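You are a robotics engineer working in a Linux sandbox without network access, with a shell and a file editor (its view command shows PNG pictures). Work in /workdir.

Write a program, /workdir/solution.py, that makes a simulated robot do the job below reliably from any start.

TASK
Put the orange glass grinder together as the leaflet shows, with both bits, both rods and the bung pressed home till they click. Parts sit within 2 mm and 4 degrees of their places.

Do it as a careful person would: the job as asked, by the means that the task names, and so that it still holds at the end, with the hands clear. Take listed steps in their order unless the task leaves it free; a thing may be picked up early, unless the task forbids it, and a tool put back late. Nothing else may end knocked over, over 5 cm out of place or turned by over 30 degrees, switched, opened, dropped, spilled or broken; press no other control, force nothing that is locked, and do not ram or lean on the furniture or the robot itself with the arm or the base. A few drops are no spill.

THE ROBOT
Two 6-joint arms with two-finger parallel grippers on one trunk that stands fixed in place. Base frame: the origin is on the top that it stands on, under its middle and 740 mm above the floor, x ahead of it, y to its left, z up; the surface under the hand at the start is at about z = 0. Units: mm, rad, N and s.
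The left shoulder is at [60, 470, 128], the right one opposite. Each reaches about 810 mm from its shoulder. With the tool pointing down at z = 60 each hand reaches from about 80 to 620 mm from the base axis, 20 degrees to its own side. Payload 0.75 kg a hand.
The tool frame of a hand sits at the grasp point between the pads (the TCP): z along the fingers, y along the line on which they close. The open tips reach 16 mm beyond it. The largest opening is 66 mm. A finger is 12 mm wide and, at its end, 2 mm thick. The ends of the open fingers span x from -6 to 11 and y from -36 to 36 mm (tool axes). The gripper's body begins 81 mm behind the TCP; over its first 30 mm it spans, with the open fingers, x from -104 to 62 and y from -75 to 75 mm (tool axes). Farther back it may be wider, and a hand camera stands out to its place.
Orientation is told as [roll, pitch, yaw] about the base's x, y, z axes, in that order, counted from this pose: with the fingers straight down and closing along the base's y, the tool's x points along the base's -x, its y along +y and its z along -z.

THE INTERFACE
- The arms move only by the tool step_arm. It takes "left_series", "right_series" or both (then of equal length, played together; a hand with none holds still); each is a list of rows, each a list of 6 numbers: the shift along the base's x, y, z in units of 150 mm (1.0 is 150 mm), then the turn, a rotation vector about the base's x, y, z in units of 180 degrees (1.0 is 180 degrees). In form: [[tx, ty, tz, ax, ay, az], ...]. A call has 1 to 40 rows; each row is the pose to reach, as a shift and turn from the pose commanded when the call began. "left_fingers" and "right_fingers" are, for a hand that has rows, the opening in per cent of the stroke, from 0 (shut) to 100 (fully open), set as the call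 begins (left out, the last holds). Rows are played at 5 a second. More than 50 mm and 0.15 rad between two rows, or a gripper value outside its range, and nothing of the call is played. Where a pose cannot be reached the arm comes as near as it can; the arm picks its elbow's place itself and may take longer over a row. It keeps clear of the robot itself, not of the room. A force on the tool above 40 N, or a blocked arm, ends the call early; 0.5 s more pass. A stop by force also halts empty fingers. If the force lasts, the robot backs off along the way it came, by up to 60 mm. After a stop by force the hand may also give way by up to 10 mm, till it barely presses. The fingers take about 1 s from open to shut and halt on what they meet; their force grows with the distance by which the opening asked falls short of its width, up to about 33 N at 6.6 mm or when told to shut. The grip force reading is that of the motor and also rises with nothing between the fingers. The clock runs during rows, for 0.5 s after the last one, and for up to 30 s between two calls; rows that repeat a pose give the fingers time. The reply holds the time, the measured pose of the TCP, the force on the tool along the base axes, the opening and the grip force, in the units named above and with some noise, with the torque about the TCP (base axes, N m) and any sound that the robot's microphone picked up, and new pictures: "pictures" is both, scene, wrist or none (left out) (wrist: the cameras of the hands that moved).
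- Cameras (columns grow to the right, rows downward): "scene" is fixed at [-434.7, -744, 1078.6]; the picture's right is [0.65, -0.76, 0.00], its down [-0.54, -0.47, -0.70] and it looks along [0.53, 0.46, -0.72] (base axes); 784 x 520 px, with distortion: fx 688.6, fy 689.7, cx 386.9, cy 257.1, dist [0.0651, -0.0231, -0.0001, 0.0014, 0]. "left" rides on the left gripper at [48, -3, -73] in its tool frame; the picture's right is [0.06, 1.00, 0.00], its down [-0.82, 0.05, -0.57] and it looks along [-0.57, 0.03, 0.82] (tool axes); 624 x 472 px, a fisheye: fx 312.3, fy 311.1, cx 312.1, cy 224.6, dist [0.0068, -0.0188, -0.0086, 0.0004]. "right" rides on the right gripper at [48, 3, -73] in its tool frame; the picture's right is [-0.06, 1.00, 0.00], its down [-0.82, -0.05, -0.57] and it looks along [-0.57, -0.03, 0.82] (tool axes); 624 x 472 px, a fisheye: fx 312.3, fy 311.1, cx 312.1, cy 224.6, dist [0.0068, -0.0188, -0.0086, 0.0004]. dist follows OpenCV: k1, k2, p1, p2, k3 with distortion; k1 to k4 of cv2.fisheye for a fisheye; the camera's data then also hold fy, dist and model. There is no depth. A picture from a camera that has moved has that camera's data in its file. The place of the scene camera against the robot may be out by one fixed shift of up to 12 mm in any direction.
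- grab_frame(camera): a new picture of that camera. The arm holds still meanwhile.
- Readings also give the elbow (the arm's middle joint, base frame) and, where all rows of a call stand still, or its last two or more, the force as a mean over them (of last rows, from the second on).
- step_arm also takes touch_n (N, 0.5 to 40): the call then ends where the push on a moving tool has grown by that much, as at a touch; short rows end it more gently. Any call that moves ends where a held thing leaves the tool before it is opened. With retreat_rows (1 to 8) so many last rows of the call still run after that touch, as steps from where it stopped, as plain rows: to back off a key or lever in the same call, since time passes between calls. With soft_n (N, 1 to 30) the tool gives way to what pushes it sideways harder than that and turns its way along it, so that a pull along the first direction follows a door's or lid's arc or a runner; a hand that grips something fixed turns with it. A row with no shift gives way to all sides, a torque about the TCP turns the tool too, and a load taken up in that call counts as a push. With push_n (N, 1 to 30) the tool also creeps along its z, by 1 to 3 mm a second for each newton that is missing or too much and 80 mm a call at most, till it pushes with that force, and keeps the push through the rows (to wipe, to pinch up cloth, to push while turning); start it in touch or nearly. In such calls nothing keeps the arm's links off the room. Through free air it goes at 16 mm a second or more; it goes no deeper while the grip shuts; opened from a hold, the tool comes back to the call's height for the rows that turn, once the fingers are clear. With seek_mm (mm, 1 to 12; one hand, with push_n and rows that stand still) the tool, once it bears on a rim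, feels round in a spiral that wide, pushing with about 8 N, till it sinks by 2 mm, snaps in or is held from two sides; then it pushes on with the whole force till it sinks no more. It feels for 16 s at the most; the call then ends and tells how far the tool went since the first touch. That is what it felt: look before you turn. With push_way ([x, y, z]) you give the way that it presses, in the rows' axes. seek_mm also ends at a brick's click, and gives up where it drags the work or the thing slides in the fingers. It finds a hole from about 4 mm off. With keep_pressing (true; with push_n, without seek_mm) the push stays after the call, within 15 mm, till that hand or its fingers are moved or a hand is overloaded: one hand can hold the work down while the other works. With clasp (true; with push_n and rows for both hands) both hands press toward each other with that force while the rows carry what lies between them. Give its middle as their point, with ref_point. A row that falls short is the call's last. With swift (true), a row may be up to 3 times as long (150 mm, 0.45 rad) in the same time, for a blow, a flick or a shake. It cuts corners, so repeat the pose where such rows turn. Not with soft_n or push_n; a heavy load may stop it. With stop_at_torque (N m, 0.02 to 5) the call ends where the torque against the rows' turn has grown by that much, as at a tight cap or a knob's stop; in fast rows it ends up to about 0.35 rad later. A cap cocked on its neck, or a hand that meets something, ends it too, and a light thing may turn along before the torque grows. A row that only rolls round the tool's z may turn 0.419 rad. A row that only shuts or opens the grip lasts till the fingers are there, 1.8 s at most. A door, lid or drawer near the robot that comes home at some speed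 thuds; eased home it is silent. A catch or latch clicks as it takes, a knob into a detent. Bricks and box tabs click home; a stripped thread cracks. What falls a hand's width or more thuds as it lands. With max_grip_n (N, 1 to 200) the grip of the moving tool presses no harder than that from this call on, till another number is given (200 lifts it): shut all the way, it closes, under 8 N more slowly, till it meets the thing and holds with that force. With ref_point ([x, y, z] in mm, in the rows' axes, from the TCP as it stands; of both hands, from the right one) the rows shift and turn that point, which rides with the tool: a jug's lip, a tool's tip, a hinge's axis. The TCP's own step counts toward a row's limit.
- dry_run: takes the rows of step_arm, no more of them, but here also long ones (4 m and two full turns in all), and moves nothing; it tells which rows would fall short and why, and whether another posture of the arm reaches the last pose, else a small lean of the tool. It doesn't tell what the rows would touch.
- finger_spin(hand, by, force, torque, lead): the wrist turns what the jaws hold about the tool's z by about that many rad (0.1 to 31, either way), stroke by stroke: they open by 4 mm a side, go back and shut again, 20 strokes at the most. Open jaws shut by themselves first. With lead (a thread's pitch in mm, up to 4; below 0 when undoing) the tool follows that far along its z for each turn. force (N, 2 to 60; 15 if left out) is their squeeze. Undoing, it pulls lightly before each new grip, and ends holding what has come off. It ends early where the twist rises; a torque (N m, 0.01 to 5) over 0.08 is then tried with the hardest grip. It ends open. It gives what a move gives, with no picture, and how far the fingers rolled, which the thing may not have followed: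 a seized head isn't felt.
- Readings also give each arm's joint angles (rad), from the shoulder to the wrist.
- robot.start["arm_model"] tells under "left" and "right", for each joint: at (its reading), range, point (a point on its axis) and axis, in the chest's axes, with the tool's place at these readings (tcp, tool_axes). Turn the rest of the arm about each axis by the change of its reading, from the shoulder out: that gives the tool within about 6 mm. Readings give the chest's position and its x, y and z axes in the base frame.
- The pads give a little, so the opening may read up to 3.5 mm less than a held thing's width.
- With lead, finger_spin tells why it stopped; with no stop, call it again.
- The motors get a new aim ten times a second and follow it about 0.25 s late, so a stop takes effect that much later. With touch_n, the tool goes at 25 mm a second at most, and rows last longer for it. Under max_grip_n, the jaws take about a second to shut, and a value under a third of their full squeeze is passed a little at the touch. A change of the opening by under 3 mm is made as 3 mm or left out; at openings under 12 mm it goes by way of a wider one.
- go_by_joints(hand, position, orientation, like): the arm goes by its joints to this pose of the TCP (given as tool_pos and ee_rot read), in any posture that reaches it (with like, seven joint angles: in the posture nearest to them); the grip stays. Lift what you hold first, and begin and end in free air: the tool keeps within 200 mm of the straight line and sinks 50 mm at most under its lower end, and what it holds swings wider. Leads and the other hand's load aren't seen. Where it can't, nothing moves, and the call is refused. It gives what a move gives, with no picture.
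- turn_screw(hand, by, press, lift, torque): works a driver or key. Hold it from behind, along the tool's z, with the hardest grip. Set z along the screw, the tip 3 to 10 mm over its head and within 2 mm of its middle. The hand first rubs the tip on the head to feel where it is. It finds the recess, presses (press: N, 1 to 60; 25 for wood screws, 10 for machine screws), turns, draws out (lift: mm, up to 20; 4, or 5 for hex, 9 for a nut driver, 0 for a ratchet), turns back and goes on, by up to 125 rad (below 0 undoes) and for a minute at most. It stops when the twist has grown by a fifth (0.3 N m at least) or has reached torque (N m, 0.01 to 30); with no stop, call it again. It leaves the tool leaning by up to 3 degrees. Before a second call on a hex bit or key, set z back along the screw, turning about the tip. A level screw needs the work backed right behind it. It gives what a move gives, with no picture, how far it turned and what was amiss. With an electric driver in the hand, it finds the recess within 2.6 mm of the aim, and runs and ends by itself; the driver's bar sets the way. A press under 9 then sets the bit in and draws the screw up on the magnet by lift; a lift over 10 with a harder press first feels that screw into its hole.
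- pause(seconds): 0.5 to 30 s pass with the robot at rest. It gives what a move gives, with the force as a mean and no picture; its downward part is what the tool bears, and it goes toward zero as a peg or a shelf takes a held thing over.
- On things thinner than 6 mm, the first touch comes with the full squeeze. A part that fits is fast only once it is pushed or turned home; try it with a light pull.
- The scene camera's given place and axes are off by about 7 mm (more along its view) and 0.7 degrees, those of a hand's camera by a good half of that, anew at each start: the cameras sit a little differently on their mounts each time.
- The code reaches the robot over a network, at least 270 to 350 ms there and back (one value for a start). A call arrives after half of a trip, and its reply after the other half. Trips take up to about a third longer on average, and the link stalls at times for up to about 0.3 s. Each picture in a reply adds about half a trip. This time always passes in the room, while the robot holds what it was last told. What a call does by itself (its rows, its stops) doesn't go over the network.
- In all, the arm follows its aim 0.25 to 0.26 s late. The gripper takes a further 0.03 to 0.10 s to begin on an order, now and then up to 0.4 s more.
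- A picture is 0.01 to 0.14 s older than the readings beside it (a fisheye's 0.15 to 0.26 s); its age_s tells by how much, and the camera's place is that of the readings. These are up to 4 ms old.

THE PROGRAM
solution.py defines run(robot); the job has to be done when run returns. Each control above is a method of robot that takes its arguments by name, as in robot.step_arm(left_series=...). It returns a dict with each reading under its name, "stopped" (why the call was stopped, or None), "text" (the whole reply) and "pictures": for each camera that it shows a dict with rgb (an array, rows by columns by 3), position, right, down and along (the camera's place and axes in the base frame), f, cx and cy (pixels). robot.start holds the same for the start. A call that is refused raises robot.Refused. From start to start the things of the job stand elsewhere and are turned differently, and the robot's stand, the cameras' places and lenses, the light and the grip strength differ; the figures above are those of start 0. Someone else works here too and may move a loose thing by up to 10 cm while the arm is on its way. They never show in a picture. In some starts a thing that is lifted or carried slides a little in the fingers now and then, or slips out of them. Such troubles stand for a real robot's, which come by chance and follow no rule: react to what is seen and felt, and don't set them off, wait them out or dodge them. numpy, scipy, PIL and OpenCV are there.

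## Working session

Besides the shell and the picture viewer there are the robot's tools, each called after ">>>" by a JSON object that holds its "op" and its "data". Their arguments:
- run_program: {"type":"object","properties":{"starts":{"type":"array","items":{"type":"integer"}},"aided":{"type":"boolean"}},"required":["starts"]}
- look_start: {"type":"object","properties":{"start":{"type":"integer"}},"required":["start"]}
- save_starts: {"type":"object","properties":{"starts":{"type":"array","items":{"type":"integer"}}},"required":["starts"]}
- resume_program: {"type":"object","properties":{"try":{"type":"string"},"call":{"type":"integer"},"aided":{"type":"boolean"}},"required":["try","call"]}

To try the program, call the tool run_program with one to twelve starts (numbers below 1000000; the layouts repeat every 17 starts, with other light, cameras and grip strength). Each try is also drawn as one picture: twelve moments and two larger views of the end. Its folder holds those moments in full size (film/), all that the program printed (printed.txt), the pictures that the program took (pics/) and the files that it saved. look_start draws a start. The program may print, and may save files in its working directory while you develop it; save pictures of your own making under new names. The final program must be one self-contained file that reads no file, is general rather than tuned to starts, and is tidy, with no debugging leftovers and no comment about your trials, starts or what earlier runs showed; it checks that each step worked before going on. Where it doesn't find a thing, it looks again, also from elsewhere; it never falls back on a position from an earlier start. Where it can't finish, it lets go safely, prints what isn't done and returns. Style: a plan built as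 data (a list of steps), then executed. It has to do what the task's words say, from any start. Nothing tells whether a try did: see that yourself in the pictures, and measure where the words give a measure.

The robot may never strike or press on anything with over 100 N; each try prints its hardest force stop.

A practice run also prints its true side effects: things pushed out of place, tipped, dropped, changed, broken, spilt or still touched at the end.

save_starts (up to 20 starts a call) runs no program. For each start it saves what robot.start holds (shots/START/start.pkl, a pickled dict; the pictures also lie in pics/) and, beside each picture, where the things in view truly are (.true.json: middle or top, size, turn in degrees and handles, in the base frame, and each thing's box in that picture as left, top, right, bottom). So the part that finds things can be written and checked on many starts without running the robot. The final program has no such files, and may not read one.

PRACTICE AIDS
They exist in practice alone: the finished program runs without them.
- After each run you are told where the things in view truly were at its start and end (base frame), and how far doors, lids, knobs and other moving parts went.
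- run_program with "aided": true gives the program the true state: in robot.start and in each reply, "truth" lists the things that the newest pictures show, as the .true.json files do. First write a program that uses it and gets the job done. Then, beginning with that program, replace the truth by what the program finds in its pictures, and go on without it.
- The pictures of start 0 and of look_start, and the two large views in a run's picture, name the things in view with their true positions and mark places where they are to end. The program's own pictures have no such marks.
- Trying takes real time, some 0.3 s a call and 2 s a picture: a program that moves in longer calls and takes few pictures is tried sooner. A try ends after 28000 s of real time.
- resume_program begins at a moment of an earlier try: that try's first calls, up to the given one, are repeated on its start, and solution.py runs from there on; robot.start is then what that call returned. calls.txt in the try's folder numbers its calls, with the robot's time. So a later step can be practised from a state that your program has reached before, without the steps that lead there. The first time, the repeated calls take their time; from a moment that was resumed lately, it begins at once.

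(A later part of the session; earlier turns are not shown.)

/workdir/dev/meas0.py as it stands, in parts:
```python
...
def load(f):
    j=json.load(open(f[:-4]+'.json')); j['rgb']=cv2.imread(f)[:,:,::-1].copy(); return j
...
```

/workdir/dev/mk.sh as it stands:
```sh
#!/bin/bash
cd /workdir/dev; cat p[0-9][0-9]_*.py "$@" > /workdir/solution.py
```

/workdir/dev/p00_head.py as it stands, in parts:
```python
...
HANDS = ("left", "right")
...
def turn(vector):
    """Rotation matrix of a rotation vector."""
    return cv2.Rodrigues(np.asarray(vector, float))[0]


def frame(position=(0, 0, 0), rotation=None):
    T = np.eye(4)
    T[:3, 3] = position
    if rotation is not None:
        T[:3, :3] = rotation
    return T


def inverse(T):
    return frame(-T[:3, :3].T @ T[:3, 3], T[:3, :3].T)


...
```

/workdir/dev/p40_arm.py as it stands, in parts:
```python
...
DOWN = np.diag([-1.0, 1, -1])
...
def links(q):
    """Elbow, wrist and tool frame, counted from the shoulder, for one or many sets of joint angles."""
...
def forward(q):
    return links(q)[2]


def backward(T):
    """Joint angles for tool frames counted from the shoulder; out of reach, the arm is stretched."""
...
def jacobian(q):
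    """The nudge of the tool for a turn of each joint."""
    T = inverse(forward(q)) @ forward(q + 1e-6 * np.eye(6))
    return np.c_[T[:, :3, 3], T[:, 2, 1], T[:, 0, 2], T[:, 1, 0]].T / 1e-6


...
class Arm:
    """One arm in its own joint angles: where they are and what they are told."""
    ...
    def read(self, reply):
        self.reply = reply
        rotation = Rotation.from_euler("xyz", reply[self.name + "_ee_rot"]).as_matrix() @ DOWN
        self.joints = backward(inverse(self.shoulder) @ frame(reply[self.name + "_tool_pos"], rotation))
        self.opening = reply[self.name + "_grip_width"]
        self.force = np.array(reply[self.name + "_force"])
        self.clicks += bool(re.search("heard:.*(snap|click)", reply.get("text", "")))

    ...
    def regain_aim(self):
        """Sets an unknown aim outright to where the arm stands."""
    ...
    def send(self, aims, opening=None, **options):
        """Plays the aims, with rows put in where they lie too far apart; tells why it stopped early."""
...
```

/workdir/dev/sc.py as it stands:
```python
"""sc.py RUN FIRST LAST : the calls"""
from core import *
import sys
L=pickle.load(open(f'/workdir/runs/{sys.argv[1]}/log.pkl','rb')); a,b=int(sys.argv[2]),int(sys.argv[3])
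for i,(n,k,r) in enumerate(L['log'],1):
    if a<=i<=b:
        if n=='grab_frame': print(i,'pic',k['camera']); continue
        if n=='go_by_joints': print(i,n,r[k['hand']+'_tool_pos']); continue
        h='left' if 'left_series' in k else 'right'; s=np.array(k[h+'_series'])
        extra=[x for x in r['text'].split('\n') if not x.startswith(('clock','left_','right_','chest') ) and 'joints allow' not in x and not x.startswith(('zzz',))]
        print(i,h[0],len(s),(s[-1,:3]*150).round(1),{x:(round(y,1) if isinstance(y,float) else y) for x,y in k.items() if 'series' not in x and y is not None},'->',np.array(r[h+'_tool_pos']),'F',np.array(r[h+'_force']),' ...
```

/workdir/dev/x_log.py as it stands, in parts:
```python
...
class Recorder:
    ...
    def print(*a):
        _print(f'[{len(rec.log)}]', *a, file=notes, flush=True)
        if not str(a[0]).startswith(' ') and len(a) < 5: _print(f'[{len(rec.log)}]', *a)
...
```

```bash
cd /workdir/dev && cat p20_picture.py
```

```text
# ------------------------------------------------------------------ pictures


class Picture:
    """One camera picture with its lens; `clear` marks the pixels that show the room."""

    def __init__(self, data, gain=1.0):
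        self.rgb = (np.asarray(data["rgb"]) * np.float32(gain)).astype(np.float32)
        self.maps = {}
        self.focal = np.array([data["f"], data.get("fy", data["f"])])
        self.centre = np.array([data["cx"], data["cy"]])
        self.dist = np.array(data.get("dist", [0, 0, 0, 0, 0]), float)
        self.fisheye = data.get("model") == "fisheye"
        axes = np.array([data["right"], data["down"], data["along"]], float).T
        self.read = frame(data["position"], Rotation.from_matrix(axes).as_matrix())
        rows, columns = self.rgb.shape[:2]
        self.clear = np.zeros((rows, columns), np.uint8)
        self.clear[3:-3, 3:-3] = 1
        if self.fisheye:
            v, u = np.mgrid[:rows, :columns]
            self.clear[np.hypot(u - self.centre[0], v - self.centre[1]) > 0.98 * self.focal[0]] = 0

    def bend(self, t):
        k, s = self.dist, t * t
        if self.fisheye:
            return t * (1 + s * (k[0] + s * (k[1] + s * (k[2] + s * k[3]))))
        return t * (1 + s * (k[0] + s * k[1]))

    def project(self, P):
        r = np.maximum(np.hypot(P[..., 0], P[..., 1]), 1e-9)
        t = np.minimum(np.arctan2(r, P[..., 2]), 1.5 if self.fisheye else 0.9)
        return P[..., :2] * (self.bend(t if self.fisheye else np.tan(t)) / r)[..., None] * self.focal + self.centre

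    def rays(self, pixels):
        m = (np.asarray(pixels, float) - self.centre) / self.focal
        r = np.maximum(np.linalg.norm(m, axis=-1, keepdims=True), 1e-9)
        t = np.minimum(r, 1.4)
        for _ in range(6):
            t = np.minimum(t + r - self.bend(t), 1.5)
        t = t if self.fisheye else np.arctan(t)
        return np.concatenate([m / r * np.sin(t), np.cos(t)], -1)

    def cells(self, pixels):
        rows, columns = self.clear.shape
        return np.clip(pixels[..., 1] + 0.5, 0, rows - 1).astype(int), np.clip(pixels[..., 0] + 0.5, 0, columns - 1).astype(int)

    def shows(self, pixels):
        return self.clear[self.cells(pixels)] > 0

    def likeness(self, colour):
        """How much each pixel looks like that colour, from 0 to 1."""
        if colour not in self.maps:
            *rgb, darkest, lightest, play = COLOURS[colour]
            seen = cv2.GaussianBlur(self.rgb, (3, 3), 0.7)
            level = np.clip(seen @ np.ones(3, np.float32) / sum(rgb), darkest, lightest)
            miss = np.log((seen + DARK) / (level[..., None] * np.float32(rgb) + DARK))
            redder, yellower = 1 / 0.15 / play, 1 / 0.2 / play
            miss = np.square(miss @ np.float32([[redder, 0, 2], [-redder, yellower, 2], [0, -yellower, 2]])) @ np.ones(3, np.float32)
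            self.maps[colour] = 1 / (1 + miss ** 2)
        return self.maps[colour]

    def colours(self, pixels):
        pixels = pixels.astype(np.float32)
        return cv2.remap(self.rgb, pixels[..., 0], pixels[..., 1], cv2.INTER_CUBIC, borderMode=cv2.BORDER_REPLICATE)


class Outline:
    """The edges of a body that a picture should show, and the edges found near them.

    Away from the bare table, a crease or a shiny face may show with any contrast.
    """

    WEIGH = np.eye(3) - 0.4 / 3

    def __init__(self, picture, shape, T, others, up, on_table):
        self.picture = picture
        points, tangents, inward, trust = shape.samples(inverse(T)[:3, 3])
        P = apply(T, points)
        pixels = picture.project(P)
        along = (picture.project(P + 0.1 * tangents @ T[:3, :3].T) - pixels) / 0.1
        normals = unit(along) @ np.array([[0, 1], [-1, 0]])
        index = np.flatnonzero((trust > 0) & picture.shows(pixels))
        bodies = [(shape, T)] + others
        depth = cast_all(bodies, unit(P[index]), 0.2)[0]
        index = index[depth > np.linalg.norm(P[index], axis=1) - 0.3]
        sides = []
        for sign in (-1, 1):
            t, normal, colour = cast_all(bodies, picture.rays(pixels[index] + sign * 1.3 * normals[index]))
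            shade = np.where(np.isinf(t), 0, np.log(0.6 + 0.4 * np.clip(normal @ up, -0.3, 1)))
            sides.append((np.minimum(t, 1e4), TONES[colour] + shade[:, None], colour))
        change = sides[1][1] - sides[0][1]
        into = picture.project(P[index] + inward[index] @ T[:3, :3].T) - pixels[index]
        into = np.sum(into * normals[index], 1)
        printed = np.any(inward[index] != 0, axis=1)
        change[printed] = np.outer(np.sign(into[printed]), TONES[NAMES.index("grey")] - TONES[NAMES.index("white")])
        change = change @ self.WEIGH
        size = np.linalg.norm(change, axis=1)
        apart = np.abs(sides[1][0] - sides[0][0]) > 0.03 * sides[0][0]
        keep = np.where(printed, np.abs(into) > 0.6, (size > 0.08) | apart)
        self.index = index = index[keep]
        self.points, self.normals, self.pixels = points[index], normals[index], pixels[index]
        self.way = unit(change[keep]) * (size[keep] > 0.08)[:, None]
        self.size = size[keep]
        unsure = ((sides[0][2] == sides[1][2]) & ~printed | SHINY[sides[0][2]] | SHINY[sides[1][2]]) & (not on_table)
        self.least = np.where((unsure | (size <= 0.08))[keep], 0.6, 0.25)[:, None]
        length = np.linalg.norm(along[index], axis=1) * min(shape.pitch, 3.0)
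        self.weight = trust[index] * np.minimum(1, length / 4) * np.clip(self.size / 0.4, 0.3, 1)
        self.slopes = self.derivative(T)

    def derivative(self, T):
        """Pixels that each point moves across its edge for a nudge of the body."""
        P = apply(T, self.points)
        moves = [self.picture.project(P + 0.05 * T[:3, k]) - self.picture.project(P - 0.05 * T[:3, k]) for k in range(3)]
        shift = np.stack([np.sum(m * self.normals, 1) for m in moves], 1) / 0.1
        return np.c_[shift, np.cross(self.points, shift)]

    def search(self, reach, count=4):
        """Keeps the best edges within reach pixels of each point: their offsets and strengths."""
        steps = np.arange(-np.ceil(reach) - 3, np.ceil(reach) + 3.1, 0.5)
        spots = self.pixels[:, None] + steps[:, None] * self.normals[:, None]
        along = (self.normals @ np.array([[0, -1], [1, 0]]))[:, None]
        profile = sum(self.picture.colours(spots + k * along) for k in (-1.1, 0, 1.1)) / 3
        slope = gaussian_filter1d(profile, 1.3, axis=1, order=1) * 2
        level = np.maximum(gaussian_filter1d(profile, 4, axis=1), 0) + DARK
        relative = (slope / level) @ self.WEIGH
        signed = np.einsum("nsc,nc->ns", relative, self.way)
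        whole = np.linalg.norm(relative, axis=2)
        strength = np.maximum(signed, 0) / np.maximum(whole, 1e-6)
        strength = self.least + (1 - self.least) * strength ** 2
        strength *= whole ** 2 / (whole ** 2 + (0.025 + 0.04 * self.size[:, None]) ** 2)
        sharp = np.linalg.norm(gaussian_filter1d((np.maximum(profile, 0) / 100) ** 2, 1.3, axis=1, order=1), axis=2)
        a, b, c = sharp[:, :-2], sharp[:, 1:-1], sharp[:, 2:]
        peak = (b > a) & (b >= c) & self.picture.shows(spots[:, 1:-1]) & (np.abs(steps[1:-1]) <= reach)
        where = steps[1:-1] + 0.25 * (a - c) / np.minimum(a - 2 * b + c, -1e-9)
        strength = strength[:, 1:-1] * peak
        best = np.argsort(-strength, axis=1)[:, :count]
        self.found = np.take_along_axis(where, best, 1)
        self.strength = np.take_along_axis(strength, best, 1)

    def match(self, moved, sigma):
        """For points moved by so many pixels: the gap to the best edge, and how well it agrees."""
        gaps = self.found - moved[..., None]
        merit = self.strength * np.exp(-0.5 * (gaps / sigma) ** 2)
        best = merit.argmax(-1)[..., None]
        return np.take_along_axis(gaps, best, -1)[..., 0], np.take_along_axis(merit, best, -1)[..., 0]


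class Fit:
    """A body's pose in the camera, fitted to a picture from a guess with that covariance.

    `info` and `pull` are the normal equations of the picture alone, for a nudge of `pose`;
    `score` is the share of the expected edges that was found, `support` their amount.
    """

    NOISE = 0.55

    def __init__(self, picture, shape, guess, covariance, others=(), up=-EZ, on_table=True, slack=None, seed=0):
        self.pose, self.score, self.support = guess, 0.0, 0.0
        self.info, self.pull = np.zeros((6, 6)), np.zeros(6)
        prior = np.linalg.inv(covariance)
        for stage, sigma in enumerate((1.6, 1.1, 0.7, 0.6)):
            self.outline = o = Outline(picture, shape, self.pose, list(others), up, on_table)
            if o.weight.sum() < 4:
                self.score = self.support = 0.0
                return
            d = np.zeros(6)
            if stage == 0:
                if slack:
                    covariance = np.linalg.inv(prior + o.slopes.T @ o.slopes / (len(o.slopes) * slack ** 2) * 3)
                doubt = np.sqrt(np.percentile(np.einsum("ni,ij,nj->n", o.slopes, covariance, o.slopes), 85))
                o.search(np.clip(3 * doubt, 4, 45), 4 if doubt < 4 else 7)
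                d = self.explore(o, covariance, doubt, np.random.default_rng(seed))
            else:
                o.search(6 if stage == 1 else 3, 3)
            gone = offset(guess, self.pose)
            for _ in range(6):
                gap, merit = o.match(o.slopes @ d, sigma)
                weighted = o.slopes.T * (o.weight * merit / self.NOISE ** 2)
                self.info, self.pull = weighted @ o.slopes, weighted @ gap
                step = np.linalg.solve(self.info + prior, self.pull - prior @ (gone + d))
                d, self.pull = d + step, self.pull - self.info @ step
            self.pose = nudge(self.pose, d)
        self.gap, self.merit = o.match(o.slopes @ d, 0.9)
        self.support = float(o.weight @ self.merit)
        self.score = self.support / o.weight.sum()

    @staticmethod
    def explore(o, covariance, doubt, rng):
        """The best nudge among many drawn from the covariance and then drawn closer together."""
        if doubt < 0.8:
            return np.zeros(6)
        pick = rng.permutation(len(o.weight))[:260]
        slopes, weight = o.slopes[pick], o.weight[pick] / o.weight[pick].sum()
        grid = np.arange(-60, 60.1, 0.5)
        gaps = o.found[pick, None] - grid[:, None]
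        root = np.linalg.cholesky(covariance)
        draws = 1.3 * rng.standard_normal((2500 if doubt > 2.5 else 500, 6))
        draws[0] = 0
        sigma, scatter = max(1.5, 0.3 * doubt), 0.5
        for stage in range(7):
            table = np.max(o.strength[pick, None] * np.exp(-0.5 * (gaps / sigma) ** 2), axis=2)
            cells = np.clip(np.rint(draws @ (slopes @ root).T * 2 + 120), 0, 240).astype(int)
            value = table[np.arange(len(pick)), cells] @ weight - 0.002 * np.sum(draws ** 2, 1)
            best = draws[np.argsort(-value)[:max(4, 40 >> stage // 2)]]
            draws = np.vstack([best, np.repeat(best, 800 // len(best), 0)])
            draws[len(best):] += scatter * rng.standard_normal((len(draws) - len(best), 6)) * rng.random((len(draws) - len(best), 1))
            sigma, scatter = max(1.1, 0.75 * sigma), 0.7 * scatter
        return root @ best[0]



class Patch:
    """Points on a body with their colours, and points just beside it that should lack these colours."""

    SPOTS = np.sin(np.random.default_rng(0).uniform(-1.9, 1.9, (420, 3)))

    def __init__(self, picture, shape, T, others=()):
        self.picture, self.pose = picture, T
        low, high = shape.bounds
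        rim = np.clip(0.05 * max(high - low), 2.5, 12)
        rays = unit(apply(T, (low + high) / 2 + self.SPOTS * ((high - low) / 2 + rim)))
        depth, _, colour = cast_all([(shape, T)], rays)
        beside = np.isinf(depth)
        depth = np.where(beside, cast_all([(shape, T)], rays, -rim)[0], depth)
        behind, _, backdrop = cast_all(others, rays)
        self.own = [NAMES[i] for i in np.unique(colour[~beside]) if np.mean(colour[~beside] == i) > 0.12]
        keep = np.isfinite(depth) & (depth < behind + rim * beside)
        keep &= ~beside | ~np.isin(backdrop, [NAMES.index(c) for c in self.own])
        self.share = np.sum(keep & ~beside) / max(1, np.sum(~beside))
        self.points = apply(inverse(T), rays[keep] * depth[keep, None])
        self.colour = np.where(beside, -1, colour)[keep]
        self.colour[(self.points[:, 2] > 130) & beside[keep]] = -2

    def judge(self, nudges):
        """For each nudge: its merit, how well the colours agree, and the share of the body in view."""
        R = self.pose[:3, :3] @ Rotation.from_rotvec(nudges[:, 3:]).as_matrix()
        P = self.points @ R.transpose(0, 2, 1) + apply(self.pose, nudges[:, :3])[:, None]
        v, u = self.picture.cells(self.picture.project(P.astype(np.float32)))
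        shown, fits = self.picture.clear[v, u], np.zeros(u.shape)
        inside, beside = self.colour >= 0, self.colour == -1
        for i in np.unique(self.colour[inside]):
            fits[:, self.colour == i] = self.picture.likeness(NAMES[i])[v[:, self.colour == i], u[:, self.colour == i]]
        for colour in self.own:
            fits[:, beside] = np.maximum(fits[:, beside], self.picture.likeness(colour)[v[:, beside], u[:, beside]])
        good, bad = (fits * shown) @ inside, (fits * shown) @ beside
        merit = (good - 0.45 * (shown @ inside.astype(float))) / (1 + inside.sum()) - 0.5 * bad / (1 + beside.sum())
        agreement = good / (1 + shown @ inside.astype(float)) * (1 - bad / (1 + shown @ beside.astype(float)))
        return merit, agreement, self.share * (shown @ inside.astype(float)) / (1 + inside.sum())

    def rate(self):
        return [float(v[0]) for v in self.judge(np.zeros((1, 6)))]

    def search(self, covariance, rounds=6):
        """The pose of most merit among many drawn from the covariance and then drawn closer together."""
        rng, root = np.random.default_rng(0), np.linalg.cholesky(covariance)
        draws, scatter = 1.3 * rng.standard_normal((300, 6)), 0.6
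        draws[0] = 0
        for _ in range(rounds):
            value = self.judge(draws @ root.T)[0] - 0.002 * np.sum(draws ** 2, 1)
            best = draws[np.argsort(-value)[:6]]
            draws = np.vstack([best, np.repeat(best, 18, 0) + scatter * rng.standard_normal((108, 6)) * rng.random((108, 1))])
            scatter *= 0.65
        return nudge(self.pose, root @ best[0])
```

```bash
cd /workdir/runs && p(){ echo "=== $1"; awk -v a=$2 -v b=$3 '{n=substr($1,2)+0; if(n>=a&&n<=b) print}' $1/notes.txt | grep -v "only" | cut -c1-150; }; p 020_start0 566 660; p 020_start4 375 490; p 020_start5 395 470; p 021_start9 360 440; p 021_start10 360 440;  p 021_start10 530 610
```

```text
=== 020_start0
[566] second rod left -0.26 tilt -15 at [ 0.  0. 33.] False
[572]    close left [27.65  2.04  1.59  0.15]
[581]    grasp [ 0.27 -0.03  0.24]
[591]    close second rod [21.36  1.85 -1.41  0.2 ]
[601]    rim 14 [ 0.85 -2.49  0.11]
[609]    felt [1.6 2.3 0.6] [ 5.1 -8.2 14. ] seen [0.8 3.3 3.3] 
[609]    press 15
[612]    felt [1.4 1.1 1.5] [-0.4  0.3 16. ] seen [0.8 3.1 3.5] 
[612]    press 22
[615]    felt [1.6 2.  0.8] [-3.1  4.8 25.4] seen [0.9 2.8 4. ] 
[615]    press 29
[618]    felt [4.1 2.  0.4] [-5.2  8.5 29.8] seen [0.7 2.7 3.4] 
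[618] second rod: it didn't go in
[627]    close second rod [25.57  0.81 -2.19  0.29]
[634]    rim 14 [0.3  0.55 0.22]
[645]    felt [0.5 1.9 0.4] [ 2.8 -2.5  8.4] seen [0.6 1.5 0.4] 
[645]    press 15
[647]    felt [2.4 1.1 1.9] [ 1.3  2.2 20.7] seen [1.6 0.4 1.6] CLICK
[651] shield left 0.69 tilt -45 at [ 0.  0. 93.] False
[657]    close left [32.82  0.25 -1.31  0.41]
=== 020_start4
[378]    close left [27.09  1.24  1.12  0.55]
[388]    grasp [ 0.57 -0.49  0.58]
[399]    close first rod [25.04  0.89  1.66  0.41]
[407]    rim 14 [0.41 3.14 0.41]
[414]    felt [ 0.6 13.4  0.9] [ 11.2 -14.5   4.9] seen [ 0.6 13.2  0.9] 
[415]    seek 15 it sank and bears again, or is held from
[417]    felt [2.9 2.  2.8] [-5.   6.9 -0.5] seen [0.3 2.  1.7] 
[417]    press 15
[420]    felt [2.2 1.4 0.5] [-6.4 13.3 14.7] seen [1.2 1.6 1.9] 
[420]    press 22
[423]    felt [2.4 0.9 1.1] [-12.7  20.   16.1] seen [1.6 1.3 1.6] 
[423]    press 29
[426]    felt [2.6 0.4 0.7] [-6.2 10.1 24.5] seen [0.8 2.2 3.7] 
[426] first rod: it didn't go in
[437]    close first rod [18.78  1.14  3.3   0.48]
[445]    felt [ 0.6 21.6  1.1] [ 3.4 -3.9 -2.4] seen [ 1.3 19.8  0.9] 
[446]    seek 15 it sank and bears again, or is held from
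[448]    felt [5.2 5.2 3.3] [ 3.1 -4.7  1.8] seen [0.3 6.2 5.8] 
[448]    press 15
[451]    felt [1.4 5.4 5.5] [-14.6  20.5  11.3] seen [0.5 5.8 6.1] 
[451]    press 22
[454]    felt [1.9 5.  5.3] [-14.8  21.9  17.6] seen [1.1 5.2 5.6] 
[454]    press 29
[457]    felt [5.2 2.2 4.7] [-6.5 15.3 26.7] seen [0.8 5.3 6.8] 
[457] first rod: it didn't go in
[466]    close first rod [20.9   1.22 -0.99  0.23]
[476] first rod right -0.29 tilt -15 at [ 0.  0. 33.] False
[482]    close right [23.    0.14 -1.07  0.32]
=== 020_start5
[399]    grasp [0.33 0.64 0.42]
[409]    close first rod [26.44  0.37  4.05  0.46]
[423]    rim 14 [0.1  0.46 0.97]
[428]    felt [ 1.  14.3  1.4] [  5.3 -13.1   6.5] seen [ 1.3 14.4  1.4] 
[429]    seek 15 it sank and bears again, or is held from
[431]    felt [3.8 1.4 2.3] [0.1 1.  1.3] seen [0.4 2.5 3.8] 
[431]    press 15
[434]    felt [1.1 2.  2.1] [-1.3  3.4 17.2] seen [0.4 2.  2.9] 
[434]    press 22
[437]    felt [ 6.2 -2.3  0.7] [-2.5  6.4 25. ] seen [ 6.3 -1.9  1.2] 
[437] first rod: it went askew
[448]    close first rod [28.13  0.42 -1.55  0.25]
[458]    rim 14 [ 0.24 -1.65  0.69]
[466]    felt [1.1 1.6 0.5] [ 3.5 -2.2 11.3] seen [1.2 2.7 3.6] 
[466]    press 15
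[469]    felt [0.8 2.2 2.1] [ 1.   3.7 17.4] seen [0.7 2.3 3.2] 
[469]    press 22
=== 021_start9
[362]    close left [26.85  1.26  0.06  0.39]
[371]    grasp [ 0.37 -0.57  0.43]
[382]    close first rod [21.43  1.7   2.79  0.22]
[389]    rim 14 [0.41 2.85 0.74]
[399]    felt [2.1 1.6 0.8] [ 5.8 -6.2 10.6] seen [1.1 2.7 3.5] 
[399]    press 15
[402]    felt [1.6 2.3 2. ] [-12.3  19.4  12.3] seen [0.2 2.6 3.2] 
[402]    press 22
[405]    felt [2.9 0.4 1.3] [-9.1 12.5 17.5] seen [1.4 2.8 4.1] 
[405]    press 29
[408]    felt [ 5.4 -3.7  2.2] [-0.6  4.  26.6] seen [2.5 3.9 6.9] 
[408] first rod: it didn't go in
[417]    close first rod [20.3   0.66 -1.4   0.27]
[428] first rod right -0.29 tilt -15 at [ 0.  0. 33.] False
[434]    close right [24.    2.15  2.59  0.38]
=== 021_start10
[372]    grasp [ 0.69 -2.7   0.47]
[382]    close small bit [17.72  0.88  0.83  0.23]
[388]    rim 8.2 [0.39 1.32 0.23]
[393]    felt [1.4 5.3 0.4] [ 1.8  4.2 14.3] seen [1.4 5.7 0.4] 
[394]    seek 15  it sank and bears again, or is held fro
[396]    felt [ 2.7 -1.   1.1] [2.  2.6 4.3] seen [0.5 5.3 5.4] 
[396]    press 15
[399]    felt [0.5 5.  4.7] [ -6.  -13.   12.3] seen [0.7 5.4 4.9] 
[400]    seek 22 
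[402]    felt [0.7 4.7 1.9] [ 3.3 18.3 13.4] seen [0.7 4.9 1.7] 
[402]    press 22
[405]    felt [0.7 4.6 1.1] [ -4.9 -11.4  23.6] seen [0.7 4.8 1.2] 
[405]    press 29
[408]    felt [0.6 5.5 3.3] [-2.  -4.2 -4.1] seen [0.8 5.4 3.4] 
[408] small bit: it didn't go in
[416]    close small bit [20.02  1.69  1.45  0.44]
[426] small bit left -0.05 tilt -15 at [ 0.  0. 10.] False
[432]    close left [18.88  1.42  0.33  0.43]
=== 021_start10
[534]    close left [25.52  2.2   1.47  0.24]
[542]    grasp [0.21 0.38 0.52]
[552]    close second rod [24.67  2.49  0.76  0.34]
[560]    rim 14 [0.32 1.99 0.58]
[565]    felt [ 2.3 13.9  0.2] [ 0.9 -2.  10.5] seen [ 1.1 13.6  2.2] 
[566]    seek 15 it sank and bears again, or is held from
[568]    felt [3.9 3.  0.3] [-0.2  2.1 -0.7] seen [0.9 6.  6.8] 
[568]    press 15
[571]    felt [0.5 5.5 5.3] [-3.1  6.3 18. ] seen [1.  5.9 7.1] 
[571]    press 22
[574]    felt [1.  5.  5.1] [-4.6  9.9 24.7] seen [0.2 5.1 5.7] 
[574]    press 29
[577]    felt [6.2 3.8 2.3] [-4.8 11.7 32.4] seen [4.9 4.5 1.2] 
[577] second rod: it didn't go in
[587]    close second rod [22.64  0.39 -1.09  0.24]
[596]    rim 14 [0.45 2.03 0.24]
[602]    felt [ 2.5 14.3  0.8] [ 2.6 -6.5 12.2] seen [ 2.3 14.2  0.8] 
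[603]    seek 15 it sank and bears again, or is held from
[605]    felt [2.7 1.2 3.1] [-0.6  1.1  0.1] seen [1.1 2.4 2.9] 
[605]    press 15
[608]    felt [1.1 2.1 2.7] [-6.4 12.9 16.8] seen [0.8 2.1 2.8] 
[608]    press 22
```

```bash
cd /workdir/runs && for d in 020_* 021_*; do echo "== $d"; grep -E "^\[[0-9]+\] (bung|large bit|small bit|first rod|second rod) (left|right)|CLICK|seek|press" $d/notes.txt | awk '{ if ($0 ~ /tilt/) printf "\n%s %s %s %s:", $2,$3,$4,$(NF-7); else if ($0 ~ /CLICK/) printf " CLICK"; else printf " %s%s",$2,$3 }'; echo; done
```

```text
== 020_start0

bung right -0.0 tilt: seek15 CLICK
large bit right tilt: press15 CLICK
small bit right tilt: seek15 press15 press22 press29 seek15 press15 seek22 press22 seek29
small bit left 0.33: seek15 seek15 CLICK
first rod right tilt: press15 CLICK
second rod left tilt: press15 press22 press29 press15 CLICK
== 020_start1

bung left 0.04 tilt: press15 CLICK
large bit right tilt: press15 CLICK
small bit right tilt: seek15 CLICK
first rod left tilt: seek15 CLICK
second rod left tilt: press15 press22 CLICK
== 020_start3

bung left 2.58 tilt: seek15 CLICK
large bit right tilt: press15 CLICK
small bit right -0.09: seek15 CLICK
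first rod left tilt: press15 press22 CLICK
second rod left tilt: seek15 press15 CLICK
== 020_start4

bung left 0.03 tilt: press15 CLICK
large bit right tilt: press15 press22 CLICK
small bit right tilt: seek15 press15 seek22 CLICK
first rod left tilt: seek15 press15 press22 press29 seek15 press15 press22 press29
first rod right tilt: seek15 CLICK
second rod left tilt: seek15 CLICK
== 020_start5

bung left 0.04 tilt: seek15 CLICK
large bit right tilt: seek15 press15 press22 CLICK
small bit right tilt: seek15 CLICK
first rod left tilt: seek15 press15 press22 press15 press22 press29 CLICK
second rod left tilt: press15 press22 press29 CLICK
== 020_start7

bung left 0.02 tilt:
bung right -0.0 tilt: seek15 CLICK
large bit right tilt:
large bit right tilt: press15 CLICK
small bit right tilt: seek15 CLICK
first rod left tilt: press15 press22 CLICK
second rod left tilt: seek15 CLICK
== 020_start8

bung left 0.02 tilt: seek15 CLICK
large bit left tilt: seek15 CLICK
small bit left tilt:
small bit left -0.03: seek15 CLICK
first rod left tilt: press15 press22 CLICK
second rod left tilt: seek15 press15 press22 press29 CLICK
== 021_start10

bung left 0.23 tilt: seek15 CLICK
large bit right tilt: press15 CLICK
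small bit right tilt: seek15 press15 seek22 press22 press29
small bit left tilt: seek15 CLICK
first rod left tilt: press15 press22 CLICK
second rod left tilt: seek15 press15 press22 press29 seek15 press15 press22 press29 CLICK
== 021_start11

bung left 0.13 tilt: seek15 CLICK
large bit right tilt: press15 press22 CLICK
small bit left tilt: seek15 CLICK
first rod left tilt: press15 CLICK
second rod left tilt: seek15 CLICK
== 021_start12

bung left 0.58 tilt: seek15 CLICK
large bit right tilt: press15 CLICK
small bit right tilt: seek15 CLICK
first rod right tilt: press15 CLICK
second rod right tilt: press15 CLICK
== 021_start13

bung left 0.48 tilt: seek15 CLICK
large bit right tilt: seek15 CLICK
== 021_start14

bung left 0.25 tilt: seek15 CLICK
large bit left tilt: press15 press22 CLICK
small bit right 0.28: seek15 press15 seek22 CLICK
first rod left tilt: seek15 CLICK
second rod left tilt: press15 CLICK
== 021_start16

bung right 0.02 tilt: seek15 CLICK
large bit right tilt: seek15 press15 CLICK
== 021_start9

bung left 0.3 tilt: seek15 CLICK
large bit right tilt: press15 CLICK
small bit right tilt: seek15 press15 seek22 CLICK
first rod left tilt: press15 press22 press29
first rod right tilt: press15 press22 press29 CLICK
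second rod left tilt: seek15 CLICK
```

```bash
cd /workdir/dev && export OMP_NUM_THREADS=1 && cat > k1.py <<'EOF'
from core import *
import sys
def aims_of(run):
    L=pickle.load(open(f'/workdir/runs/{run}/log.pkl','rb'))
    class R: start=L['start']
    arms={h:Arm(R,h) for h in HANDS}; known={h:None for h in HANDS}; out=[]
    for i,(n,k,r) in enumerate(L['log'],1):
        if n=='go_by_joints':
            h=k['hand']; a=arms[h]; known[h]=inverse(a.shoulder)@frame(k['position'],Rotation.from_euler('xyz',k['orientation']).as_matrix()@DOWN)
        elif n=='step_arm':
            h='left' if 'left_series' in k else 'right'; a=arms[h]
            if r['stopped'] or 'push_n' in k or known[h] is None: known[h]=None
            else:
                s=np.array(k[h+'_series'][-1]); T=known[h]; known[h]=frame(T[:3,3]+150*s[:3],turn(s[3:]*np.pi)@T[:3,:3])
        else: continue
        a.read(r)
        if known[h] is not None:
            q=a.joints; T=forward(q); J=np.kron(np.eye(2),T[:3,:3])@jacobian(q); J[:3]/=1000
            out.append((i,h,q,backward(known[h]),J.T@np.r_[r[h+'_force'],r[h+'_moment']],r[h+'_force'],a.opening))
    return out
if __name__=='__main__':
  for run in sys.argv[1:]:
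    o=aims_of(run)
    for h in HANDS:
        q=np.array([e[2] for e in o if e[1]==h]); d=np.array([e[3]-e[2] for e in o if e[1]==h]); tau=np.array([e[4] for e in o if e[1]==h])
        res=[]
        for j in range(6):
            E,W,T=links(q)
            X=np.c_[d[:,j],np.ones(len(q)),np.hypot(*W[:,:2].T)/1000,np.hypot(*E[:,:2].T)/1000,np.hypot(*T[:,:2,3].T)/1000]
            c=np.linalg.lstsq(X,-tau[:,j],rcond=None)[0]; res.append('%.1f(%.2f/%.2f)'%(c[0],np.std(X@c+tau[:,j]),np.std(tau[:,j])))
        print(run,h,*res)
EOF
python3 k1.py 020_start0 020_start4 020_start5 021_start9 021_start10 021_start14
```

```text
020_start0 left 74.5(0.77/0.81) 56.8(1.51/1.79) 79.4(2.10/2.22) -16.5(0.27/0.29) 5.3(1.67/1.67) -0.2(0.03/0.03)
020_start0 right 39.4(0.27/0.30) 77.8(0.97/1.26) 165.8(1.15/1.48) 6.7(0.16/0.16) 21.9(0.70/0.74) 1.1(0.03/0.03)
020_start4 left 28.9(0.69/0.73) 46.2(1.58/1.72) 114.1(2.21/2.36) -14.1(0.19/0.21) 21.2(1.70/1.72) 2.6(0.04/0.04)
020_start4 right 56.8(0.31/0.34) 70.4(1.15/1.43) 167.9(1.43/1.68) 3.0(0.12/0.12) 41.5(0.95/0.98) 0.6(0.03/0.03)
020_start5 left 49.5(0.34/0.36) 31.2(1.48/1.56) 211.0(1.90/2.30) -8.5(0.15/0.15) -32.7(1.61/1.68) 1.3(0.03/0.03)
020_start5 right 42.0(0.25/0.27) 70.3(0.97/1.27) 201.1(1.10/1.48) -5.1(0.14/0.15) 35.6(0.74/0.79) 2.4(0.03/0.03)
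021_start9 left 36.1(0.47/0.48) 46.5(1.26/1.46) 169.0(1.61/1.96) -14.2(0.22/0.24) -29.3(1.38/1.48) 0.7(0.03/0.04)
021_start9 right 35.1(0.26/0.27) 90.8(1.38/1.67) 214.2(1.29/1.86) 1.2(0.12/0.12) -22.4(0.88/0.91) 1.5(0.03/0.03)
021_start10 left 37.3(0.36/0.38) 53.0(1.29/1.44) 181.7(1.68/2.05) -6.3(0.18/0.18) 33.3(1.18/1.23) 0.1(0.03/0.04)
021_start10 right 30.0(0.22/0.24) 103.3(1.05/1.49) 166.6(1.15/1.55) -11.3(0.18/0.18) 10.3(0.67/0.70) 0.7(0.03/0.03)
021_start14 left 35.5(0.44/0.46) 52.2(1.32/1.49) 218.6(1.50/1.96) -9.9(0.18/0.19) -9.8(1.27/1.29) 0.2(0.03/0.03)
021_start14 right 38.5(0.72/0.78) 40.1(1.28/1.40) 108.7(1.74/1.96) -17.2(0.23/0.24) 23.8(1.42/1.52) 0.2(0.04/0.04)
```

```bash
cd /workdir/dev && export OMP_NUM_THREADS=1 && cat > k2.py <<'EOF'
from k1 import *
rows=[]
for run in sorted(glob.glob('/workdir/runs/02[01]_*')):
    o=aims_of(run.split('/')[-1])
    for a,b in zip(o,o[1:]):
        if b[0]==a[0]+1 and a[1]==b[1] and np.abs(b[3]-a[3]).max()<0.03 and b[5][2]-a[5][2]>3 and b[5][2]>9 and a[5][2]>4:
            rows.append((run[-9:],a[0],(b[3]-b[2])-(a[3]-a[2]),b[4]-a[4],np.array(b[5])-a[5],b[3]-a[3],b[2]))
print(len(rows))
for r in rows[::4]: print(r[0],r[1],'daim',(r[5]*1e3).round(0),'dlag',(r[2]*1e3).round(1),'dtau',(-r[3]).round(1),'dF',r[4].round(0))
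D=np.array([r[2] for r in rows]); Tq=-np.array([r[3] for r in rows])
for j in range(6): print(j,(D[:,j]@Tq[:,j])/(D[:,j]@D[:,j]),(Tq[:,j]@Tq[:,j])/(D[:,j]@Tq[:,j]),np.corrcoef(D[:,j],Tq[:,j])[0,1])
pickle.dump(rows,open('/workdir/tmp/k2.pkl','wb'))
EOF
python3 k2.py
```

```text
85
20_start0 238 daim [ 1.  2.  6.  0. -8. -0.] dlag [ 0.3  1.4  4.1 -0.3 -2.4 -0.1] dtau [0.7 2.1 1.7 0.1 0.2 0. ] dF [2. 0. 5.]
20_start0 603 daim [ -0.   1.  10.   0. -10.  -1.] dlag [-1.3 -0.3  2.9  1.6 -2.2 -2.8] dtau [0.4 2.8 2.4 0.1 0.9 0.1] dF [ 1. -3.  5.]
20_start1 253 daim [ 0.  2.  6.  0. -8. -0.] dlag [-0.4  2.3  4.4  0.2 -3.1 -0.5] dtau [-0.5  1.7  1.6 -0.1  0.3  0. ] dF [-0.  2.  4.]
20_start1 485 daim [ 0.  4.  5. -0. -9.  0.] dlag [-0.   2.   6.1  0.7 -5.1 -0.3] dtau [ 0.3  2.7  2.5  0.1  0.2 -0. ] dF [-1. -1.  8.]
20_start3 292 daim [ -0.   2.  13.  -0. -14.   0.] dlag [-0.1  3.3  4.1 -0.1 -4.4  2.1] dtau [ 0.3  2.1  1.8  0.1  0.4 -0. ] dF [1. 2. 4.]
20_start4 99 daim [ 0.  2.  5. -0. -7.  0.] dlag [-0.4  3.1  0.5  0.7 -1.7 -0.5] dtau [ 0.1  3.1  1.4  0.  -0.2 -0. ] dF [-1.  2.  6.]
20_start4 310 daim [ -0.   3.  11.  -1. -14.   3.] dlag [-0.3  2.8  1.8  0.8 -1.8  0.5] dtau [-0.5  1.8  1.2 -0.   0.1  0. ] dF [-1.  1.  4.]
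20_start5 138 daim [0. 0. 0. 0. 0. 0.] dlag [-0.2 -0.3 -1.1 -0.1  1.3 -4.1] dtau [-0.2  1.   0.5 -0.2 -0.3  0. ] dF [-2. -0.  5.]
20_start5 372 daim [-1.  1.  6. -0. -7.  4.] dlag [-0.7  2.8 -2.4  0.3  3.9 -4. ] dtau [-0.3  1.8  2.6  0.   0.8 -0. ] dF [1. 5. 5.]
20_start7 239 daim [-0.  5.  3.  2. -8. -2.] dlag [ 0.6  4.4  1.9 -0.9 -4.7  1.7] dtau [-0.4  2.1  0.7 -0.1 -0.3  0. ] dF [0. 3. 6.]
20_start7 462 daim [-0.  1.  6. -0. -6.  1.] dlag [ 0.3  2.5  4.1 -0.2 -5.3  1. ] dtau [-0.2  2.9  2.4  0.   0.5 -0. ] dF [1. 2. 6.]
20_start8 667 daim [-0. -1. 10. -0. -9.  1.] dlag [-1.9  0.6  5.3  4.5 -8.   1.9] dtau [ 0.   1.9  1.1  0.2 -0.   0. ] dF [-0.  1.  4.]
1_start10 298 daim [ 0.  2.  6.  0. -7. -0.] dlag [-0.2  1.6 -1.  -0.2  1.4 -0.1] dtau [-0.1  2.6  2.5 -0.1  0.7 -0. ] dF [1. 3. 5.]
1_start10 516 daim [ 0.  2.  6.  0. -8. -0.] dlag [ 0.1  1.1  6.6  0.1 -7.7 -0.2] dtau [-0.   2.4  0.2 -0.  -0.9  0. ] dF [-3.  4.  5.]
1_start11 464 daim [-0.  2.  6. -0. -6.  0.] dlag [ 0.5  3.7  0.8 -2.4  3.6  1.9] dtau [ 0.1  2.5  3.2 -0.   1.5  0. ] dF [ 2. -6.  5.]
1_start12 297 daim [ -0.   3.   9.  -1. -12.   3.] dlag [-0.7  1.8  5.1  1.6 -6.3  2.8] dtau [ 0.1  2.8  2.3  0.4  0.4 -0. ] dF [1. 2. 6.]
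1_start13 206 daim [0. 0. 0. 0. 0. 0.] dlag [ 0.4 -1.9  0.4 -0.9 -0.5  3.1] dtau [-0.1  1.1  0.2  0.1 -0.3  0.1] dF [-1. -2.  5.]
1_start14 114 daim [0. 0. 0. 0. 0. 0.] dlag [-0.3 -1.2 -0.9  0.1  2.1 -0.4] dtau [0.  1.2 1.1 0.2 0.1 0.1] dF [ 0. -0.  4.]
1_start14 506 daim [ -0.   4.  10.   2. -13.  -5.] dlag [ 0.5  1.8  2.5 -1.5 -3.6 -0.2] dtau [ 0.2  2.7  2.2 -0.4  0.5 -0.1] dF [ 0. -2.  6.]
1_start16 322 daim [ 0.  3.  5. -1. -5.  5.] dlag [-0.5  2.8  0.5 -0.6  2.6  2. ] dtau [ 0.6  1.9  3.3  0.2  1.1 -0. ] dF [3. 5. 6.]
21_start9 97 daim [ 0.  2.  5. -0. -7.  0.] dlag [ 0.5  1.7  5.2 -0.1 -6.9  0.3] dtau [-0.2  2.5  1.9 -0.1  0.5  0. ] dF [ 1. -1.  4.]
21_start9 465 daim [ 0.  2.  5. -0. -7.  0.] dlag [-0.6  2.3  3.6  3.2 -4.3 -3.1] dtau [-0.5  3.2  2.2 -0.1  0.3  0. ] dF [-0.  1.  6.]
0 104.2835242880526 2553.839881456699 0.19141497967780516
1 719.1578787491557 1156.4884755727055 0.38841755303247094
2 358.070759966918 1220.725502023632 -0.019163559125787984
3 41.5595211044805 154.85213503489732 0.5099938676671047
4 34.82448022996425 729.6907112662889 0.48444425690406345
5 1.1250170915752997 146.39478639115416 0.08224884134235083
```

```bash
cd /workdir/dev && grep -n "CLICK" ../runs/021_start9/notes.txt && python3 sc.py 021_start9 396 410 | cut -c1-330 && tail -n +1 ../runs/021_start9/calls.txt | sed -n '397,404p' | cut -c1-200
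```

```text
25:[212]    felt [3.7 0.8 4.5] [-2.4  5.6 -2. ] seen [3.4 0.8 4.3] CLICK
45:[303]    felt [0.4 0.5 0.7] [-7.4 -9.1 14.3] seen [0.4 0.7 0.7] CLICK
61:[351]    felt [3.7 3.5 4.5] [0.9 1.6 2.7] seen [3.7 3.6 4.5] CLICK
88:[476]    felt [1.  1.1 0.2] [-9.3 -9.5 31.2] seen [0.9 1.5 0.2] CLICK
96:[527]    felt [1.5 1.1 2.5] [ 1.3 -3.1  1.5] seen [1.3 1.1 2.4] CLICK
396 l 2 [ 0.3  0.2 -3. ] {} -> [ 418.2 -101.7  107. ] F [ 1.6 -1.1  7.9] w 8.4 29.6 
397 l 2 [ 0.2  0.2 -2.5] {} -> [ 418.2 -103.1  106.5] F [ 5.8 -6.2 10.6] w 8.5 29.5 
398 go_by_joints [418.2, -103.3, 106.6]
399 pic left
400 l 14 [0. 0. 0.] {'push_n': 15, 'push_way': [0, 0, -1], 'soft_n': 3} -> [ 417.8 -104.7  106.3] F [-12.3  19.4  12.3] w 8.6 29.7 
401 go_by_joints [417.8, -104.5, 106.2]
402 pic left
403 l 14 [0. 0. 0.] {'push_n': 22, 'push_way': [0, 0, -1], 'soft_n': 3} -> [ 416.7 -106.2  104.3] F [-9.1 12.5 17.5] w 8.6 30.1 
404 go_by_joints [416.8, -106.0, 104.1]
405 pic left
406 l 14 [0. 0. 0.] {'push_n': 29, 'push_way': [0, 0, -1], 'soft_n': 3} -> [ 416.7 -111.2   97.8] F [-0.6  4.  26.6] w 8.3 30.4 
407 go_by_joints [416.8, -111.2, 97.5]
408 pic left
409 l 3 [0. 0. 0.] {} -> [ 416.6 -111.1   98. ] F [-1.4  0.7 -1.4] w 8.3 30.0 
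410 l 7 [ 0.2  2.  46.6] {} -> [ 417.4 -109.5  123.7] F [-0.2 -1.9 -5.8] w 8.3 29.7 
397 740.5 s step_arm
398 741.6 s go_by_joints
399 741.9 s grab_frame
400 746.2 s step_arm
401 747.2 s go_by_joints
402 747.5 s grab_frame
403 751.8 s step_arm
404 752.9 s go_by_joints
```

```bash
cd /workdir/dev && cat > x_k.py <<'EOF'

import pickle
def run(robot):
    robot.start.setdefault("arm_model", None)
    S = pickle.load(open('/workdir/shots/9/start.pkl', 'rb')) if False else None
    print([k for k in robot.start if 'model' in k or 'chest' in k])
    arm = Arm(robot, "left")
    arm.regain_aim()
    a0, out = arm.aim.copy(), []
    def go(d):
        arm.send(np.array([a0 + d] * 4))
        out.append((d, arm.joints.copy(), arm.force.copy(), np.array(arm.reply['left_moment']), arm.reply['stopped']))
    go(np.zeros(6))
    for j, size in ((0, 0.02), (1, 0.024), (2, 0.03), (3, 0.03), (4, 0.03)):
        for s in (0.33, 0.67, 1, 0.5, 0, -0.33, -0.67, -0.33, 0):
            go(np.eye(6)[j] * size * s)
            if not arm.aim_known:
                print('lost aim'); arm.regain_aim(); a0 = arm.aim.copy()
    pickle.dump((a0, out), open('k.pkl', 'wb'))
EOF
./mk.sh x_k.py; sed -n '520,530p' ../runs/021_start9/calls.txt
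```

```text
520 969.4 s step_arm
521 970.7 s step_arm
522 971.9 s step_arm
523 973.1 s step_arm
524 974.1 s go_by_joints
525 974.4 s grab_frame
526 979.5 s step_arm
527 980.6 s go_by_joints
528 982.8 s step_arm
529 986.0 s step_arm
530 991.4 s step_arm
```

>>> {"op": "resume_program", "data": {"try": "021_start9", "call": 527, "aided": true}}

```text
start 9: the program ran to its end; ended at 1057 s after 47 calls; force stops 0; side effects: gr rod0 is still touched; picture: runs/022_start9/film.png
truly, at the start (base frame, mm): grinder motor base middle [343.0, -50.0, 63.0], turned -83.0 degrees; grinder water pan middle [229.0, 180.0, 13.0], turned -39.0 degrees; grinder work grid middle [281.0, -254.0, 12.0], turned -76.0 degrees; wick sponge middle [472.0, -182.0, 23.0], turned 41.0 degrees; splash shield middle [432.0, 352.0, 69.0], turned -92.0 degrees; large grinding bit middle [226.0, -361.0, 11.0], turned -9.0 degrees; small grinding bit middle [119.0, -243.0, 15.0], turned -85.0 degrees; filler bung middle [368.0, 389.0, 10.0], turned -51.0 degrees; shield rod middle [428.0, 232.0, 42.0], turned -92.0 degrees; shield rod middle [426.0, 182.0, 42.0], turned -92.0 degrees; draining stand middle [429.0, 272.0, 16.0], turned -92.0 degrees; grinder leaflet middle [654.0, -215.0, 133.0], turned -90.0 degrees
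truly, at the end (base frame, mm): grinder motor base middle [343.0, -50.0, 63.0], turned -83.0 degrees; grinder water pan middle [328.0, -52.0, 85.0], turned -82.0 degrees; grinder work grid middle [327.0, -52.0, 103.0], turned -82.0 degrees; wick sponge middle [364.0, -46.0, 99.0], turned 99.0 degrees; splash shield middle [432.0, 353.0, 69.0], turned -92.0 degrees; large grinding bit middle [348.0, -49.0, 105.0], turned 29.0 degrees; small grinding bit middle [348.0, -50.0, 131.0], turned -103.0 degrees; filler bung middle [293.0, -93.0, 101.0], turned -140.0 degrees; shield rod middle [413.0, 19.0, 96.0], turned -129.0 degrees; shield rod middle [428.0, -100.0, 96.0], turned 49.0 degrees; draining stand middle [428.0, 273.0, 16.0], turned -92.0 degrees; grinder leaflet middle [654.0, -215.0, 133.0], turned -90.0 degrees
['chest position', 'chest axes', 'arm_model']
```

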